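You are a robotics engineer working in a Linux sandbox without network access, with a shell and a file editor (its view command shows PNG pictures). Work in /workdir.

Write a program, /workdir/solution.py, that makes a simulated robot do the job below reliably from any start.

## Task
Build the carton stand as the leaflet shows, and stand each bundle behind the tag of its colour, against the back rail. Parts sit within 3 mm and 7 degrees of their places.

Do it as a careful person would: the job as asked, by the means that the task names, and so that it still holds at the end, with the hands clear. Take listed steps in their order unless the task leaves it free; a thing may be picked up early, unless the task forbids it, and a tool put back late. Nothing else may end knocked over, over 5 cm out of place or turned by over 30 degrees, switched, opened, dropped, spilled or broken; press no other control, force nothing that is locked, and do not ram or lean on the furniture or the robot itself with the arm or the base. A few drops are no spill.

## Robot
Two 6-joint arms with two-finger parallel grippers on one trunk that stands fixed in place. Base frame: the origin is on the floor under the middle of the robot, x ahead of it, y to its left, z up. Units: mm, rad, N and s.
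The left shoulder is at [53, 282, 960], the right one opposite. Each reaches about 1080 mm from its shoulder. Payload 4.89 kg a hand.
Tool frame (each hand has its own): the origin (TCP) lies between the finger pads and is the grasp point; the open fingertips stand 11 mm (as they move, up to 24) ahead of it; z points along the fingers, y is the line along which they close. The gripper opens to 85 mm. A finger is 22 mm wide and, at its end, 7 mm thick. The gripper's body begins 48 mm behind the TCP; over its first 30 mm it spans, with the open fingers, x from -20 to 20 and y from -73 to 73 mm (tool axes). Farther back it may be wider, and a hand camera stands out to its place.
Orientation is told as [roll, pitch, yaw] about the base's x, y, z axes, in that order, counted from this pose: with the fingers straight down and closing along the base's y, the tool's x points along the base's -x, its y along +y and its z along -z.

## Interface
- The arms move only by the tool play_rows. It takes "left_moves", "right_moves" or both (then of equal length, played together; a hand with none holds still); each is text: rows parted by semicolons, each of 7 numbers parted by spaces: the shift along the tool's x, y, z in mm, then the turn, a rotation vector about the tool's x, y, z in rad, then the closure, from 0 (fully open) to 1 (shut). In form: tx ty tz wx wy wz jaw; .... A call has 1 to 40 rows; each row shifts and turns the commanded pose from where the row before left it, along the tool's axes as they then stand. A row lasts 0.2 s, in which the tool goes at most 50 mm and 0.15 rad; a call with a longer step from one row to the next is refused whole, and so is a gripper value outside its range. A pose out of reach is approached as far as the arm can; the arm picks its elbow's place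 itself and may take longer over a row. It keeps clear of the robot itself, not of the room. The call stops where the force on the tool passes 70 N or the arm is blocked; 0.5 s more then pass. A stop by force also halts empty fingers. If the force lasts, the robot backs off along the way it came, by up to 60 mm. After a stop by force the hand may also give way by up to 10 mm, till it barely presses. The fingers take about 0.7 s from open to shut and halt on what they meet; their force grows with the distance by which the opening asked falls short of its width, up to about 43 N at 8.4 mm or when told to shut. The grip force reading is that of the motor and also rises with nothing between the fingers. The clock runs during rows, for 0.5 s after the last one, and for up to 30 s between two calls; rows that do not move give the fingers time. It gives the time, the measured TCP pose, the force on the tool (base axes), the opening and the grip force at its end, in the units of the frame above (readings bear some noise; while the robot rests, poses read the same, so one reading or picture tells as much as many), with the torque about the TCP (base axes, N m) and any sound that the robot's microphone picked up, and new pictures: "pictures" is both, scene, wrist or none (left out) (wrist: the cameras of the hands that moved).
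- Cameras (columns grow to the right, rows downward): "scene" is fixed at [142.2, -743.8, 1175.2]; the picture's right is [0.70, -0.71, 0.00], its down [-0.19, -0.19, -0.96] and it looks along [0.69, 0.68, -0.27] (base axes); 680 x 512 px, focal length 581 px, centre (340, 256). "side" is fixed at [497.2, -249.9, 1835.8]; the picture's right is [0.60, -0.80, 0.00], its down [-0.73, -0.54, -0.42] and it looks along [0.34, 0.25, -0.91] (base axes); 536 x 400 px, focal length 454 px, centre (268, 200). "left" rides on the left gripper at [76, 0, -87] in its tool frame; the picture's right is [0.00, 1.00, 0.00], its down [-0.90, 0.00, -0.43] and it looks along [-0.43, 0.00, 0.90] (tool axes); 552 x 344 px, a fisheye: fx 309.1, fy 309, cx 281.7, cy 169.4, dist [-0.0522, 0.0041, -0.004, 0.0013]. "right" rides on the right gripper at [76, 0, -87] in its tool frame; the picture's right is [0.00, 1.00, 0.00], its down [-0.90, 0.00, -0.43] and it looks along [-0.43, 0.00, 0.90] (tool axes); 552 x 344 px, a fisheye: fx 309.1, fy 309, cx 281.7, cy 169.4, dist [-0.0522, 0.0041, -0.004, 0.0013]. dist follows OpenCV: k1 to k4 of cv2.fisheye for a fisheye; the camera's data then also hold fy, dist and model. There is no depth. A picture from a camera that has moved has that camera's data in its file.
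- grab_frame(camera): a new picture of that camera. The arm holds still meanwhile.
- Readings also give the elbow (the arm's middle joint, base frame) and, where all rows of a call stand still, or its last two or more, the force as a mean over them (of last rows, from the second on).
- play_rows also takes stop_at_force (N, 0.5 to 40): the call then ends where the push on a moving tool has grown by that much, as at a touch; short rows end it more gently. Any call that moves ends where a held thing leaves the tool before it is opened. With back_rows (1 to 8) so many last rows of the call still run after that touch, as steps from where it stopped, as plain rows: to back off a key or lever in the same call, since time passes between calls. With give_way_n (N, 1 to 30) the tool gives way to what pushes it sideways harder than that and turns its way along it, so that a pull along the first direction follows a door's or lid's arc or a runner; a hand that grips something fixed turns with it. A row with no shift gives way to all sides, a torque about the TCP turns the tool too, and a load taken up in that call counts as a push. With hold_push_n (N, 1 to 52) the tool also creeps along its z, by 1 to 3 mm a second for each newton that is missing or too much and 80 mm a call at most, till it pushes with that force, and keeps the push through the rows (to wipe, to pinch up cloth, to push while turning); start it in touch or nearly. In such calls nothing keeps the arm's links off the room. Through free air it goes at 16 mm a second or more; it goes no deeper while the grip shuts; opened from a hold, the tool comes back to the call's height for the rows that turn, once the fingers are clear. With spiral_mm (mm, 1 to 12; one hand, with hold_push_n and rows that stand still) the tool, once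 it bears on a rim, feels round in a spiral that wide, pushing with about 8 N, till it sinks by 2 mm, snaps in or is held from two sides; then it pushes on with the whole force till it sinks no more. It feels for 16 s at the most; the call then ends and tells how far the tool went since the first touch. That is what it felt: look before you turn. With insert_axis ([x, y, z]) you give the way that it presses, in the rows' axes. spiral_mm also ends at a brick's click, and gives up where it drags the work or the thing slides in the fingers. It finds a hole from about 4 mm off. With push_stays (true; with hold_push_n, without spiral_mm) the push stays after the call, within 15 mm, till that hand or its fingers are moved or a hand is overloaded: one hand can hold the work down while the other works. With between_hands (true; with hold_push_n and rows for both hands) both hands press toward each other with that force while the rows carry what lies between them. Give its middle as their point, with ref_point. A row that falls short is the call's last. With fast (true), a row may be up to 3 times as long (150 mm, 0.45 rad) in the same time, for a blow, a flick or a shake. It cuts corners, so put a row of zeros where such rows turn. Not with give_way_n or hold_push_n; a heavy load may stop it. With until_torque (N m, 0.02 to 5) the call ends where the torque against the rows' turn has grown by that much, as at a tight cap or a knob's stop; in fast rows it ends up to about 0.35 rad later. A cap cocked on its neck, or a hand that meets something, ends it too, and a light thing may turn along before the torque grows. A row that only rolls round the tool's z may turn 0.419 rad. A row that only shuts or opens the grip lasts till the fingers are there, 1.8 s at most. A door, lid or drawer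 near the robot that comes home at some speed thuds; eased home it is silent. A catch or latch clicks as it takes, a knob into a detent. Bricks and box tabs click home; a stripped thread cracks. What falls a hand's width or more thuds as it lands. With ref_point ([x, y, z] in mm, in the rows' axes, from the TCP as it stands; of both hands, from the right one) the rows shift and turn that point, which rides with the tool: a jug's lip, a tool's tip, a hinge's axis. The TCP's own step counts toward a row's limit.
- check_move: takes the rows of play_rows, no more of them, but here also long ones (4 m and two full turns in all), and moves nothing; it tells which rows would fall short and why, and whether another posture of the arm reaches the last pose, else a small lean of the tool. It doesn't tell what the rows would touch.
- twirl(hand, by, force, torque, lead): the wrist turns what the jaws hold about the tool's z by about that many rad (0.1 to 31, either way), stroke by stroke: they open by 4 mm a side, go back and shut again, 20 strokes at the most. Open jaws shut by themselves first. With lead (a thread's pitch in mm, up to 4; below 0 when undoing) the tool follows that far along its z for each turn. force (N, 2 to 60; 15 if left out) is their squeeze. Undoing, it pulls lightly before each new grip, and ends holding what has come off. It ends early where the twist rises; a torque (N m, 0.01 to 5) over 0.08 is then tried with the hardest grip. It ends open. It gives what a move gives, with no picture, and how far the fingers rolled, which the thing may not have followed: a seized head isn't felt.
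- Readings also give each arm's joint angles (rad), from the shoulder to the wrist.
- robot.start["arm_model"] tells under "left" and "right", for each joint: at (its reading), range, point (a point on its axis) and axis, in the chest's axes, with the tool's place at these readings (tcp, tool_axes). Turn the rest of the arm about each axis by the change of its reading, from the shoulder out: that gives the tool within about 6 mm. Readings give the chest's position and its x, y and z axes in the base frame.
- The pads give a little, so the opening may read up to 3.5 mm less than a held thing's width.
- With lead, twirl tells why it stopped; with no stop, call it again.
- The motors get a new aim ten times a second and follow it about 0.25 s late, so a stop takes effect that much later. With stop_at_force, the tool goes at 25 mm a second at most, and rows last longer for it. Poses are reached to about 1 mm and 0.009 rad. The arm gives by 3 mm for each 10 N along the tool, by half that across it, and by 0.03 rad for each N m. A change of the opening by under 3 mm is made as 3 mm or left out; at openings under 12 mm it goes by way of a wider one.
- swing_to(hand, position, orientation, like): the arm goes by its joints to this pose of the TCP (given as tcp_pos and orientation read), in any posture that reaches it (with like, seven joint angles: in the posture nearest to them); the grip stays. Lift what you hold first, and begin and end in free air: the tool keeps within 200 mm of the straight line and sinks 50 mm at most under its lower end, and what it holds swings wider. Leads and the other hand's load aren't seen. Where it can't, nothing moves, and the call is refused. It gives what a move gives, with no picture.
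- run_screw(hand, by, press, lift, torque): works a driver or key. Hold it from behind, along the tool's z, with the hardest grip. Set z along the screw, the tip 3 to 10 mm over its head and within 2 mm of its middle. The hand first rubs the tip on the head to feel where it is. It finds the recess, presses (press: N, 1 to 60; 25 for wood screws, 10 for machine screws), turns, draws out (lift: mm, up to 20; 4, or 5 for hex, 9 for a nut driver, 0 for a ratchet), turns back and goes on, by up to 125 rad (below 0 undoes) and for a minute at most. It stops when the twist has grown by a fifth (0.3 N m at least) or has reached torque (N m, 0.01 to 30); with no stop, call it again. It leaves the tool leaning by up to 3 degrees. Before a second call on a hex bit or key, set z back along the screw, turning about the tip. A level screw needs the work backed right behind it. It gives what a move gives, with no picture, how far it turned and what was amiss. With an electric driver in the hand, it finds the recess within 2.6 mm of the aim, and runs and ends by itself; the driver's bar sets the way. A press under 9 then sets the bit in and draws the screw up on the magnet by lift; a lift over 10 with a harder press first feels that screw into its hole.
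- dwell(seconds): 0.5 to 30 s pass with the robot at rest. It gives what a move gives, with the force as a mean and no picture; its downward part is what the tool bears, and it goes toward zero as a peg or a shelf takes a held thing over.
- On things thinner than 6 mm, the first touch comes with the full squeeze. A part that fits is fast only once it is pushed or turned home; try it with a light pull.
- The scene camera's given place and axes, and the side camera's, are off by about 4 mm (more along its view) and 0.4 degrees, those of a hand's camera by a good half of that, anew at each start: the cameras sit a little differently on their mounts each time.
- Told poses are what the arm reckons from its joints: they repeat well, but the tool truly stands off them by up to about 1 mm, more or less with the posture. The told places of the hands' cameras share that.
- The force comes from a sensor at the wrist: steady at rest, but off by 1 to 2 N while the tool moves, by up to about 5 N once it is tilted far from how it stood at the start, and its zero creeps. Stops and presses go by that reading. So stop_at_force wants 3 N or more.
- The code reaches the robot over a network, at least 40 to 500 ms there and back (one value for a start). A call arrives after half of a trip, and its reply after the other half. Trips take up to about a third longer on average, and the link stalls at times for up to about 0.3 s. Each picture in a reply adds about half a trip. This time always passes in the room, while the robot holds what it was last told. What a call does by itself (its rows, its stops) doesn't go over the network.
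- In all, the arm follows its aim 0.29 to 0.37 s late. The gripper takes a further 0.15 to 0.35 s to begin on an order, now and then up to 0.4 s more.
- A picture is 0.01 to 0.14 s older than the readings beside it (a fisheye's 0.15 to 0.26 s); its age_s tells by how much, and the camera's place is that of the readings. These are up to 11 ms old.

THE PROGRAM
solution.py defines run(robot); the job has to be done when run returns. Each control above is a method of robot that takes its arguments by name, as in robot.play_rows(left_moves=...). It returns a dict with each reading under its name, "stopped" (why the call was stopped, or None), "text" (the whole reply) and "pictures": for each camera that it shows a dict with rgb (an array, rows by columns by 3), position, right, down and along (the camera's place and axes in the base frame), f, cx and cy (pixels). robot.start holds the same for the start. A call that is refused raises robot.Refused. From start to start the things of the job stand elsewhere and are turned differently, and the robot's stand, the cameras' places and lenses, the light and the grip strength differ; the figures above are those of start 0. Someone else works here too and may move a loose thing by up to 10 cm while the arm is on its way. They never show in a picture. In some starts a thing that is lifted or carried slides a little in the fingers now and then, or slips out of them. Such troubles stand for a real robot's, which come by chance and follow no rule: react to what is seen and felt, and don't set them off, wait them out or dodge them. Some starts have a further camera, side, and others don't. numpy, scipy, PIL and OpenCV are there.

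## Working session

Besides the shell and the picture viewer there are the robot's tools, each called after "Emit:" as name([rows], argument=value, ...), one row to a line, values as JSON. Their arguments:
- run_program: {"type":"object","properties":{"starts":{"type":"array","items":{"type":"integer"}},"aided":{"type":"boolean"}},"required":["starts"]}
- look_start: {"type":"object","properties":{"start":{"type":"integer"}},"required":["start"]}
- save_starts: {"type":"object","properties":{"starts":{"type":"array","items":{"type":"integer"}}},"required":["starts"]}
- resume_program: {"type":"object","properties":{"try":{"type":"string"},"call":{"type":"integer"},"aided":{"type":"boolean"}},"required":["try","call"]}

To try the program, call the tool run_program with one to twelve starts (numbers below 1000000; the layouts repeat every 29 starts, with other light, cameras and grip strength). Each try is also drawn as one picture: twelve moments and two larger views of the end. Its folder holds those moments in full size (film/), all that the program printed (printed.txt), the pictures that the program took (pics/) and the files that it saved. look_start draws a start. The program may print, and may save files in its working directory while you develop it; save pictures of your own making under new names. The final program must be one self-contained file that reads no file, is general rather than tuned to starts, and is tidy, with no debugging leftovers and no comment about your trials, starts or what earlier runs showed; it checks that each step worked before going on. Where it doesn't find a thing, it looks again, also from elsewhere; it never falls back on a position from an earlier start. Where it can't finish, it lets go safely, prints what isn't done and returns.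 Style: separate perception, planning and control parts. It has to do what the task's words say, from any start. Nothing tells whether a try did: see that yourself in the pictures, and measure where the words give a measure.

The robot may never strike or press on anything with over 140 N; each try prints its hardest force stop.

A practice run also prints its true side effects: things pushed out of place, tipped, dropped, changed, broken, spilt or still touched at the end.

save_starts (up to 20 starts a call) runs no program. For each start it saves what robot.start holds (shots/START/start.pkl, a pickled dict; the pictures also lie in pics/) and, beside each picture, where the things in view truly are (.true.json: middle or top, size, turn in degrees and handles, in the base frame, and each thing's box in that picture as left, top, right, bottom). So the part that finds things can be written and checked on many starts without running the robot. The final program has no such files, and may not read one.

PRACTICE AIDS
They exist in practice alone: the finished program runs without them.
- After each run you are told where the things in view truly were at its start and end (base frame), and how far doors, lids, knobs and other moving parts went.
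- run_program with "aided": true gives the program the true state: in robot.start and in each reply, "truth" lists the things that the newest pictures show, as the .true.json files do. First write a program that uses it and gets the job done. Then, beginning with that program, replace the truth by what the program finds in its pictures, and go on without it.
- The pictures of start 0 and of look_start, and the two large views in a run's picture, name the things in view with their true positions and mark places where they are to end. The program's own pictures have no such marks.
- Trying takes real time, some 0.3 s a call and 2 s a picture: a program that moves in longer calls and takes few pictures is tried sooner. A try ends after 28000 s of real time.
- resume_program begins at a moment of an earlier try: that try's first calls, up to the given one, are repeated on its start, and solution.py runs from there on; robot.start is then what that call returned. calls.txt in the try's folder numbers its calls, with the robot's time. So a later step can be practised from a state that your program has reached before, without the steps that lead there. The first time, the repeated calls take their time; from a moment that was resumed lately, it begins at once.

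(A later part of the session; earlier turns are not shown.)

View /workdir/dev/a.png

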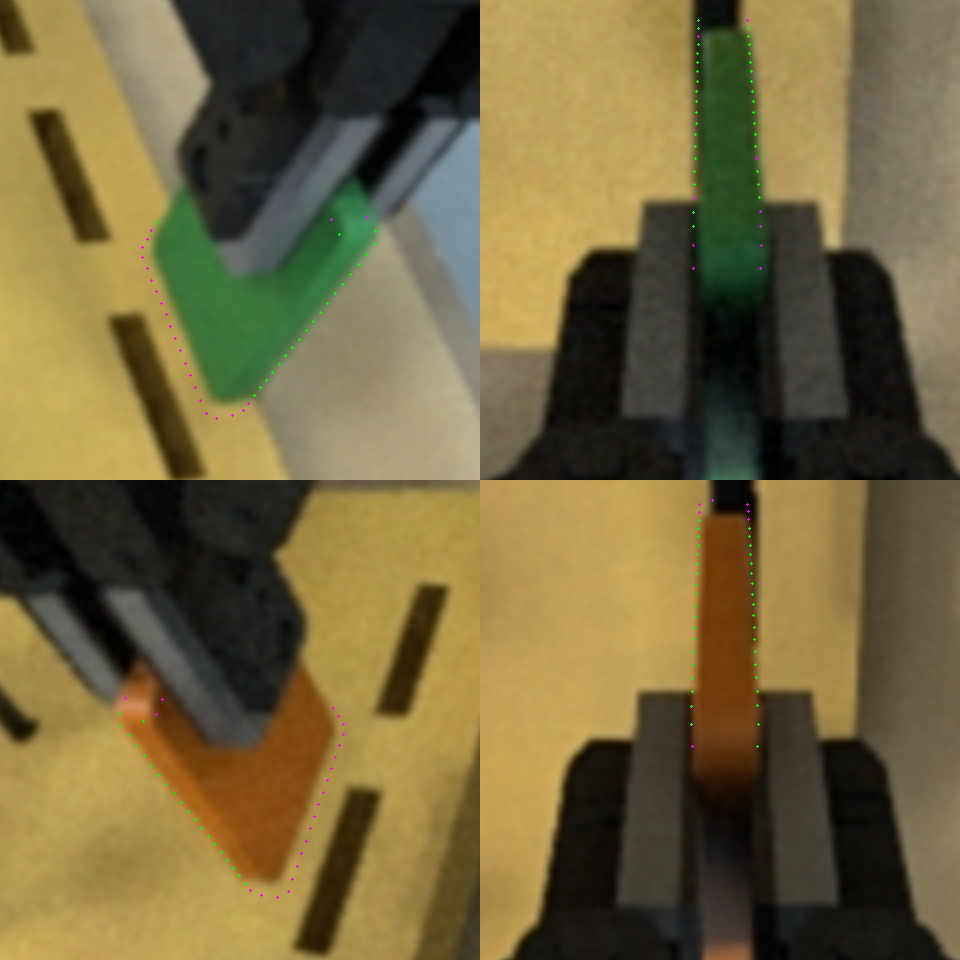

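```bash
cd /workdir && wc -l src/*.py dev/*.py && cat src/a_geometry.py src/b_kit.py src/c_robot.py
```

```text
   158 src/a_geometry.py
   179 src/b_kit.py
   145 src/c_robot.py
   583 src/d_perception.py
   280 src/e_planning.py
    97 src/f_control.py
   263 src/g_job.py
    34 dev/bench.py
    30 dev/cam0.py
    24 dev/dbg1.py
    14 dev/dbg2.py
    14 dev/dbg3.py
    36 dev/dry.py
    59 dev/fake.py
    14 dev/fitshow.py
    76 dev/hooks.py
    18 dev/kin0.py
    43 dev/lib0.py
  1705 dev/main.py
    30 dev/replay.py
    14 dev/sheet.py
    17 dev/sil.py
    14 dev/stock.py
    21 dev/t1.py
    11 dev/t2.py
    10 dev/t3.py
    21 dev/truths.py
    27 dev/util.py
    23 dev/x_pass.py
  3960 total
"""Builds the carton stand as its leaflet shows and stands the four bundles in it.

The parts of the program, in order:
  geometry    poses, boxes, the kit as the leaflet gives it, the arm and the hand
  perception  finds the parts in the hand cameras' pictures and fits their shapes to the edges
  planning    chooses grasps, viewpoints and paths that are in reach and keep clear
  control     plays the planned motions on the robot
  job         takes the leaflet's steps in order and checks each one
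Units are mm, rad and N. A pose is a 4 x 4 matrix in the robot's base frame.
"""
import itertools
from collections import namedtuple
from functools import lru_cache

import cv2
import numpy as np
from scipy.ndimage import distance_transform_edt
from scipy.spatial.transform import Rotation

# ======================================================================================
# Geometry
# ======================================================================================

X, Y, Z = np.eye(3)
DEG = np.pi / 180
HANDS = ("left", "right")


def unit(v):
    return v / (np.linalg.norm(v, axis=-1, keepdims=True) + 1e-12)


def dot(a, b):
    return (a * b).sum(-1)


def turn(rotvec):
    return cv2.Rodrigues(np.asarray(rotvec, float))[0]


def rotvec_of(rotation):
    return Rotation.from_matrix(rotation).as_rotvec()


def pose(position=(0, 0, 0), rotation=np.eye(3)):
    matrix = np.eye(4)
    matrix[:3, :3], matrix[:3, 3] = rotation, position
    return matrix


def inverse(a):
    return pose(-a[:3, :3].T @ a[:3, 3], a[:3, :3].T)


def apply(a, points):
    return np.asarray(points, float) @ a[:3, :3].T + a[:3, 3]


def shifted(a, shift):
    return pose(a[:3, 3] + shift, a[:3, :3])


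def nudged(a, twist):
    """The pose shifted by twist[:3] and turned about its own origin by twist[3:]."""
    return pose(a[:3, 3] + twist[:3], turn(twist[3:]) @ a[:3, :3])


def twist_between(a, b):
    return np.r_[b[:3, 3] - a[:3, 3], rotvec_of(b[:3, :3] @ a[:3, :3].T)]


def gap_between(a, b):
    """The distance and the angle between two poses."""
    twist = twist_between(a, b)
    return np.linalg.norm(twist[:3]), np.linalg.norm(twist[3:])


def close(a, b, distance, angle):
    return bool(np.all(np.less(gap_between(a, b), (distance, angle))))


def between(a, b, share):
    return nudged(a, share * twist_between(a, b))


def frame(y_axis, z_axis):
    """The rotation with this z axis whose y axis lies nearest to the given one."""
    x_axis = unit(np.cross(y_axis, z_axis))
    return np.column_stack([x_axis, np.cross(unit(z_axis), x_axis), unit(z_axis)])


class Boxes:
    """A set of oriented boxes."""

    def __init__(self, centres=(), halves=(), axes=None):
        self.centres = np.array(centres, float).reshape(-1, 3)
        self.halves = np.array(halves, float).reshape(-1, 3)
        self.axes = np.tile(np.eye(3), (len(self.centres), 1, 1)) if axes is None else axes

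    @staticmethod
    def spanning(*spans):
        """Boxes along the axes, each given as (x0, x1, y0, y1, z0, z1)."""
        spans = np.array(spans, float).reshape(-1, 3, 2)
        return Boxes(spans.mean(2), abs(spans[..., 1] - spans[..., 0]) / 2)

    @staticmethod
    def bar(a, b, across, width, thickness):
        """One box from a to b, of this width along the direction across."""
        a, b = np.array(a, float), np.array(b, float)
        halves = [thickness / 2, width / 2, np.linalg.norm(b - a) / 2]
        return Boxes((a + b) / 2, halves, frame(across, b - a)[None])

    @staticmethod
    def joined(sets):
        sets = [Boxes(), *sets]
        return Boxes(*(np.concatenate([getattr(s, name) for s in sets]) for name in ("centres", "halves", "axes")))

    def at(self, where):
        return Boxes(apply(where, self.centres), self.halves, where[:3, :3] @ self.axes)

    def grown(self, by):
        return Boxes(self.centres, self.halves + by, self.axes)

    def only(self, keep):
        return Boxes(self.centres[keep], self.halves[keep], self.axes[keep])

    def corners(self):
        signs = np.array(list(itertools.product((-1, 1), repeat=3)))
        return self.centres[:, None] + (signs * self.halves[:, None]) @ self.axes.transpose(0, 2, 1)

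    def extents(self):
        return np.einsum("bij,bj->bi", abs(self.axes), self.halves)

    def hides(self, eye, points):
        """Which points have a box between them and the eye."""
        low, high = np.vstack([points, eye]).min(0), np.vstack([points, eye]).max(0)
        extents = self.extents()
        near = self.only(((self.centres + extents > low) & (self.centres - extents < high)).all(1))
        start = (eye - near.centres)[:, None] @ near.axes
        way = (points - eye) @ near.axes + 1e-9
        first, second = (-near.halves[:, None] - start) / way, (near.halves[:, None] - start) / way
        enter, leave = np.minimum(first, second).max(2), np.maximum(first, second).min(2)
        return ((enter < leave) & (enter < 1) & (leave > 0)).any(0)

    def distance_to(self, other, enough=25.0):
        """The least gap between these boxes and the other's along a separating axis; below 0 they overlap."""
        apart = abs(self.centres[:, None] - other.centres) - self.extents()[:, None] - other.extents()
        i, j = np.nonzero(apart.max(2, initial=-np.inf) < enough)
        if not len(i):
            return enough
        a, b = self.axes[i].transpose(0, 2, 1), other.axes[j].transpose(0, 2, 1)
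        crossed = np.cross(a[:, :, None], b[:, None]).reshape(-1, 9, 3)
        axes = unit(np.concatenate([a, b, crossed], 1) + 1e-6 * Z).transpose(0, 2, 1)
        gaps = (abs((other.centres[j] - self.centres[i])[:, None] @ axes)
                - self.halves[i, None] @ abs(a @ axes) - other.halves[j, None] @ abs(b @ axes))
        return min(enough, gaps.max(2).min())


# ---- The kit -------------------------------------------------------------------------
# Each part's origin is the middle of its foot, the base's the middle of its top. As built,
# x points from the tags to the back rail, y to the left and z up.

BASE_HALF, BASE_THICKNESS = 125.0, 22.0
HOLE_ROWS, HOLE_COLUMNS, HOLE_RADIUS, HOLE_DEPTH = (-20.0, 70.0), (104.0, 52.0, 0.0, -52.0, -104.0), 3.4, 20.0
SLOT_ROW, SLOT_HALF, SLOT_DEPTH = -106.0, (3.5, 17.5), 20.0
PIN_ROW, PIN_OFFSET, PIN_RADIUS, PIN_HEIGHT = 112.0, 80.0, 4.0, 18.0
HOOP_HALF_SPAN, HOOP_BAR, HOOP_BEND, WIRE_RADIUS = 45.0, 83.0, 14.0, 2.8
RAIL_SIZE, RAIL_HOLE_RADIUS = (18.0, 240.0, 28.0), 4.5
TAG_SIZE, LETTER_HEIGHT = (6.0, 34.0, 50.0), 35.0
BUNDLE_THICKNESS, BAND_AT, BAND_WIDTH = 34.0, 0.28, 22.0
BAYS = {"green": 78.0, "blue": 26.0, "orange": -26.0, "red": -78.0}
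BUNDLE_SIZES = {"green": (125.0, 100.0), "blue": (145.0, 110.0), "orange": (165.0, 122.0), "red": (185.0, 136.0)}
ENTRY_DEPTH = {"hoop": HOLE_DEPTH, "rail": PIN_HEIGHT, "tag": SLOT_DEPTH, "bundle": 0.0}
HOLDER_FLOOR = 4.0  # over the board: where hoops and tags stand in their holders
HOLDER_PIECES = {"hoop": (-65, 65, -25, 25, -HOLDER_FLOOR, 20), "tag": (-24, 24, -32, 32, -HOLDER_FLOOR, 14)}
TOLERANCE = (2.2, 5.5 * DEG)
TALLEST = 160.0  # nothing of the kit stands higher over the board

FLAT, WIRE, TIP = range(3)


class Shape:
    """What a part looks like: boxes for its body, and points on the edges that a camera can see."""

    def __init__(self, kind, tint, boxes):
        self.kind, self.tint, self.boxes = kind, tint, boxes
        self.faces, self.wires, self._samples = [], [], []

    def _edge(self, point, along, outward, normal=(0, 0, 0), beside=(0, 0, 0), form=FLAT, tint=None, depth=np.inf):
        """An edge point of a face with this normal, which reaches depth back from it and may go on into a face beside."""
        self._samples.append((point, along, outward, normal, beside, form, tint or self.tint, depth))

    def rectangle(self, centre, half_a, half_b, folds=(False, False), opening=False, tint=None, spacing=4.0):
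        """A face of the part's tint, or an opening in one; its normal is half_a x half_b.

        folds tells, for the sides at +-half_a and +-half_b, whether the tint goes on round the corner.
        """
        centre, normal = np.array(centre, float), unit(np.cross(half_a, half_b))
        corners = centre + np.array([half_a + half_b, half_a - half_b, -half_a - half_b, half_b - half_a])
        if not opening:
            self.faces.append((corners, normal))
        for out, along, fold in ((half_a, half_b, folds[0]), (half_b, half_a, folds[1])):
            count = max(2, round(2 * np.linalg.norm(along) / spacing))
            for side, step in itertools.product((1, -1), (np.arange(count) + 0.5) * 2 / count - 1):
                outward = side * unit(out)
                self._edge(centre + side * out + step * along, unit(along), -outward if opening else outward,
                           normal, outward * fold, tint=tint, depth=2 * np.linalg.norm(out))

    def hole(self, centre, radius, normal=Z, tint=None):
        angles = np.arange(10) * 2 * np.pi / 10
        spokes = np.outer(np.cos(angles), X) + np.outer(np.sin(angles), Y)
        for spoke in spokes:
            self._edge(centre + radius * spoke, np.cross(normal, spoke), -spoke, normal, tint=tint, depth=2 * radius)

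    def block(self, centre, half, open_along_x=False, spacing=4.0):
        """A box in the part's tint; without its two ends along x it is a band."""
        for axis, side in itertools.product(range(int(open_along_x), 3), (1, -1)):
            a, b = (axis + 1) % 3, (axis + 2) % 3
            folds = tuple(not (open_along_x and k == 0) for k in (a, b))
            self.rectangle(centre + side * half[axis] * np.eye(3)[axis], side * half[a] * np.eye(3)[a],
                           half[b] * np.eye(3)[b], folds, spacing=spacing)

    def wire(self, path, spacing=4.0):
        """A round wire along the path, with round ends."""
        for a, b in zip(path, path[1:]):
            self.wires.append(np.array([a, b]))
            count = max(1, round(np.linalg.norm(b - a) / spacing))
            for side, step in itertools.product((1, -1), (np.arange(count) + 0.5) / count):
                self._edge(a + step * (b - a), side * unit(b - a), (0, 0, 0), form=WIRE)
        for end, inner in ((path[0], path[1]), (path[-1], path[-2])):
            for _ in range(3):
                self._edge(end, (0, 0, 0), unit(end - inner), form=TIP)

    def finished(self):
        columns = [np.array(column) for column in zip(*self._samples)]
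        self.points, self.along, self.outward, self.normals, self.beside, self.forms, self.tints, self.depths = columns
        corners = self.boxes.corners().reshape(-1, 3)
        self.middle = (corners.min(0) + corners.max(0)) / 2
        return self


def standing_box(size):
    return Boxes(Z * size[2] / 2, np.array(size) / 2)


def base_shape():
    pins = [(PIN_ROW - PIN_RADIUS, PIN_ROW + PIN_RADIUS, y - PIN_RADIUS, y + PIN_RADIUS, 0, PIN_HEIGHT)
            for y in (PIN_OFFSET, -PIN_OFFSET)]
    plate = (-BASE_HALF, BASE_HALF, -BASE_HALF, BASE_HALF, -BASE_THICKNESS, 0)
    shape = Shape("base", "yellow", Boxes.spanning(plate, *pins))
    shape.rectangle((0, 0, 0), BASE_HALF * X, BASE_HALF * Y, spacing=12.0)
    for x, y in itertools.product(HOLE_ROWS, HOLE_COLUMNS):
        shape.hole(np.array([x, y, 0]), HOLE_RADIUS, tint="bright")
    for y in BAYS.values():
        shape.rectangle((SLOT_ROW, y, 0), SLOT_HALF[0] * X, SLOT_HALF[1] * Y, opening=True, tint="bright", spacing=5.0)
    return shape.finished()


def hoop_shape():
    bar, r = HOOP_BAR, WIRE_RADIUS
    half = [np.array([HOOP_HALF_SPAN, 0, 3.0])]
    for angle in np.linspace(0, np.pi / 2, 5):
        half.append(np.array([HOOP_HALF_SPAN - HOOP_BEND * (1 - np.cos(angle)), 0, bar - HOOP_BEND * (1 - np.sin(angle))]))
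    path = half + [point * [-1, 1, 1] for point in half[::-1]]
    outline = [path[0] - r * Z, path[1], path[5], path[6], path[10], path[11] - r * Z]
    shape = Shape("hoop", "dark", Boxes.joined(Boxes.bar(a, b, Y, 2 * r, 2 * r) for a, b in zip(outline, outline[1:])))
    shape.wire(path)
    return shape.finished()


def rail_shape():
    shape = Shape("rail", "grey", standing_box(RAIL_SIZE))
    shape.block(Z * RAIL_SIZE[2] / 2, np.array(RAIL_SIZE) / 2, spacing=6.0)
    for y, (z, normal) in itertools.product((PIN_OFFSET, -PIN_OFFSET), ((RAIL_SIZE[2], Z), (0, -Z))):
        shape.hole(np.array([0, y, z]), RAIL_HOLE_RADIUS, normal, tint="bright")
    return shape.finished()


def tag_shape(colour):
    shape = Shape("tag", colour, standing_box(TAG_SIZE))
    shape.block(Z * TAG_SIZE[2] / 2, np.array(TAG_SIZE) / 2, spacing=2.5)
    return shape.finished()


def bundle_shape(colour):
    length, height = BUNDLE_SIZES[colour]
    shape = Shape("bundle", colour, standing_box((length, BUNDLE_THICKNESS, height)))
    for side in (1, -1):
        shape.block(np.array([side * BAND_AT * length, 0, height / 2]),
                    np.array([BAND_WIDTH, BUNDLE_THICKNESS, height]) / 2, open_along_x=True)
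    return shape.finished()


class Part:
    """One thing of the kit and where it was last seen."""

    def __init__(self, name, shape, places=()):
        self.name, self.shape, self.kind = name, shape, shape.kind
        self.places = places  # where the leaflet lets it go, in the base's frame
        self.pose = None
        self.seat = None  # its pose in the base's frame, while it sits in one of its places
        self.goal = None  # the place that it is being taken to
        self.picked_at = None  # its pose when it was last taken up
        self.lost_at = None  # the spot at which it went missing
        self.holder = Boxes()  # the piece of the holder that it stands or stood in

    def boxes(self):
        return self.shape.boxes.at(self.pose)

    def middle(self):
        return apply(self.pose, self.shape.middle)

    def lose(self):
        self.lost_at, self.pose, self.seat = self.middle(), None, None

    def in_place(self):
        """Whether it sits in a place as its holes, slot or bay would have it; what is sunk in may lean by its play."""
        anchor = pose(ENTRY_DEPTH[self.kind] / 2 * Z)
        return self.seat is not None and any(close(self.seat @ anchor, place @ anchor, *TOLERANCE) for place in self.places)


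def either_way(position):
    return [pose(position), pose(position, turn(np.pi * Z))]


def kit_parts():
    """The base, and the parts of each further step of the leaflet."""
    hole_pairs = [place for y in HOLE_COLUMNS for place in either_way((np.mean(HOLE_ROWS), y, -HOLE_DEPTH))]
    hoops = [Part(f"hoop {n + 1}", hoop_shape(), hole_pairs) for n in range(len(HOLE_COLUMNS))]
    rail = Part("back rail", rail_shape(), either_way((PIN_ROW, 0, 0)))
    tags = [Part(f"{colour} tag", tag_shape(colour), either_way((SLOT_ROW, y, -SLOT_DEPTH))) for colour, y in BAYS.items()]
    bundles = [Part(f"{colour} bundle", bundle_shape(colour),
                    either_way((PIN_ROW - (RAIL_SIZE[0] + BUNDLE_SIZES[colour][0]) / 2, y, 0)))
               for colour, y in BAYS.items()]
    return Part("base", base_shape()), hoops, rail, tags, bundles


# ---- The arm and the hand ------------------------------------------------------------

SHOULDERS = {"left": np.array([60.0, 420.0, 960.0]), "right": np.array([60.0, -420.0, 960.0])}
UPPER_ARM, FOREARM, WRIST_LINK, WRIST_TO_TCP = 425.0, 392.0, 100.0, 242.0
WRIST_INSET, FOREARM_INSET = 134.0, 7.0
FINGERS_DOWN = np.diag([-1.0, 1.0, -1.0])
FULL_GAP = 85.0
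CAMERA_ON_TOOL = pose((76, 0, -87), np.column_stack([Y, unit(np.array([-0.902, 0, -0.431])),
                                                     unit(np.array([-0.431, 0, 0.902]))]))

Posture = namedtuple("Posture", "stretch bend roll joints")


def posture(hand, tool):
    """How the arm stands, elbow up, for a pose of its tool.

    stretch is the distance that the upper arm and the forearm span, bend the sine of the middle
    wrist joint, roll the last joint's angle, joints the points from the elbow to the gripper.
    """
    inward = -1.0 if hand == "left" else 1.0
    pointing = tool[:3, 2]
    centre = tool[:3, 3] - WRIST_TO_TCP * pointing - SHOULDERS[hand]
    heading = np.arctan2(centre[1], centre[0]) - inward * np.arcsin(min(1.0, WRIST_INSET / np.hypot(*centre[:2])))
    ahead = np.array([np.cos(heading), np.sin(heading), 0])
    aside = np.array([-ahead[1], ahead[0], 0])
    link = np.array([-pointing[2] * aside[1], pointing[2] * aside[0], pointing[0] * aside[1] - pointing[1] * aside[0]])
    bend = np.linalg.norm(link)
    link = link / (bend + 1e-9)
    wrist = centre - WRIST_LINK * link
    stretch = np.hypot(wrist @ ahead, wrist[2])
    cosine = (stretch ** 2 + UPPER_ARM ** 2 - FOREARM ** 2) / (2 * stretch * UPPER_ARM)
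    rise = np.arctan2(wrist[2], wrist @ ahead) + np.arccos(np.clip(cosine, -1, 1))
    elbow = UPPER_ARM * (np.cos(rise) * ahead + np.sin(rise) * Z) + inward * FOREARM_INSET * aside
    joints = [elbow, wrist - inward * (WRIST_INSET - FOREARM_INSET) * aside, wrist, centre, centre + 130 * pointing]
    roll = np.arctan2(link @ tool[:3, 1], -link @ tool[:3, 0])
    return Posture(stretch, bend, roll, np.array(joints) + SHOULDERS[hand])


def arm_boxes(hand, tool):
    joints = posture(hand, tool).joints
    bars = [Boxes.bar(a - 40 * unit(b - a), b + 40 * unit(b - a), unit(np.cross(b - a, Z + 0.01 * X)), 84, 84)
            for a, b in zip(joints[:3], joints[1:4])]
    return Boxes.joined(bars + [Boxes.spanning((-38, 38, -38, 38, -300, -160)).at(tool)])


def fingertip(gap):
    """How far the fingertips stand ahead of the TCP at this opening."""
    return 24.3 - 57.5 * (1 - np.sqrt(1 - ((gap / 2 - 5.5) / 57.5) ** 2))


@lru_cache(maxsize=None)
def gripper_boxes(gap):
    """The gripper in its tool frame, for an opening in whole mm; the last two boxes are the camera's."""
    tip, inner = fingertip(gap), gap / 2
    elbow_y, elbow_z = np.interp(gap, (0, 43, 85), (57, 62, 63)), np.interp(gap, (0, 43, 85), (-65, -77, -90))
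    parts = []
    for s in (1, -1):
        parts += [Boxes.spanning((-11, 11, s * inner, s * (inner + 7.5), tip - 38, tip),
                                 (-10, 10, s * (inner + 7.5), s * (inner + 13.5), tip - 41, tip - 5.5),
                                 (-15, 15, s * (inner + 1), s * (inner + 31), tip - 54, tip - 42)),
                  Boxes.bar((0, s * (inner + 26), tip - 47), (0, s * elbow_y, elbow_z), X, 27, 12),
                  Boxes.bar((0, s * (inner + 8), tip - 52), (0, s * 13, -77), X, 39, 13),
                  Boxes.bar((0, s * (elbow_y + 6), elbow_z), (0, s * 30, -84), X, 27, 16)]
    parts += [Boxes.spanning((-19, 19, -26, 26, -103, -49), (-19, 19, -42, 42, -103, -70),
                             (-36, 36, -36, 36, -160, -103), (-55, -31, -19, 19, -121, -84)),
              Boxes.bar((38, 0, -123), (70, 0, -109), Y, 16, 9),
              Boxes([0, 0, -12], [20, 13, 13]).at(CAMERA_ON_TOOL)]
    return Boxes.joined(parts)


def body_boxes(hand, tool, gap, with_camera=True):
    gripper = gripper_boxes(round(gap))
    gripper = gripper if with_camera else gripper.only(slice(0, -2))
    return Boxes.joined([gripper.at(tool), arm_boxes(hand, tool)])


# in_hand is the part's pose in the tool frame. site lies in the part, between the pads, its y along the closing line.
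Grip = namedtuple("Grip", "in_hand width site cost")


class Arm:
    """Where an arm stands, what it holds and how its camera truly sits on it."""

    def __init__(self, hand):
        self.hand, self.tool, self.gap, self.force = hand, None, FULL_GAP, np.zeros(3)
        self.held, self.grip = None, None
        self.lens, self.camera_fix = None, np.eye(4)

    def boxes(self, with_camera=True):
        return body_boxes(self.hand, self.tool, self.gap, with_camera)

    def load(self):
        return self.held.shape.boxes.at(self.grip.in_hand) if self.held else Boxes()


# ---- The scene -----------------------------------------------------------------------

class Scene:
    """All that is known of the bench: the parts, the arms and the room that is left alone."""

    def __init__(self):
        self.arms = {hand: Arm(hand) for hand in HANDS}
        self.base, self.hoops, self.rail, self.tags, self.bundles = kit_parts()
        self.parts = [self.base, *self.hoops, self.rail, *self.tags, *self.bundles]
        self.level = None  # the height of the board on which the kit stands
        self.fence = Boxes()
        self.shunned = []  # (hand, pose of its tool) wherever something went wrong

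    def other(self, arm):
        return next(other for other in self.arms.values() if other is not arm)

    def located(self):
        return [part for part in self.parts if part.pose is not None]

    def seated(self):
        return [part for part in self.parts if part.seat is not None]

    def loose(self):
        held = [arm.held for arm in self.arms.values()]
        return [part for part in self.located()[1:] if part.seat is None and part not in held]

    def missing(self):
        return [part for part in self.parts if part.pose is None]

    def solids(self, without=()):
        return Boxes.joined([part.boxes() for part in self.located() if part not in without]
                            + [part.holder for part in self.parts])

    def set_base(self, where):
        self.base.pose = where
        for part in self.seated():
            part.pose = where @ part.seat

    def fence_in(self, unsure=False):
        """Leaves the room over the kit free; if unsure where the parts are, only the room over the tallest."""
        level = self.level
        corners = self.solids().corners().reshape(-1, 3)
        (_, right, _), (far, left, _) = corners.min(0), corners.max(0)
        floor = level + (TALLEST if unsure else 0)
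        ground = Boxes.spanning((0, 2000, -2000, 2000, 0, floor), (0, 2000, left + 90, 2000, 0, level + TALLEST),
                                (0, 2000, -2000, right - 90, 0, level + TALLEST))
        leaflet = Boxes.spanning((0, 300, -2000, 2000, 0, 320)).at(pose((far + 25, 0, level), turn(25 * DEG * Y)))
        self.fence = Boxes.joined([ground, leaflet])
```

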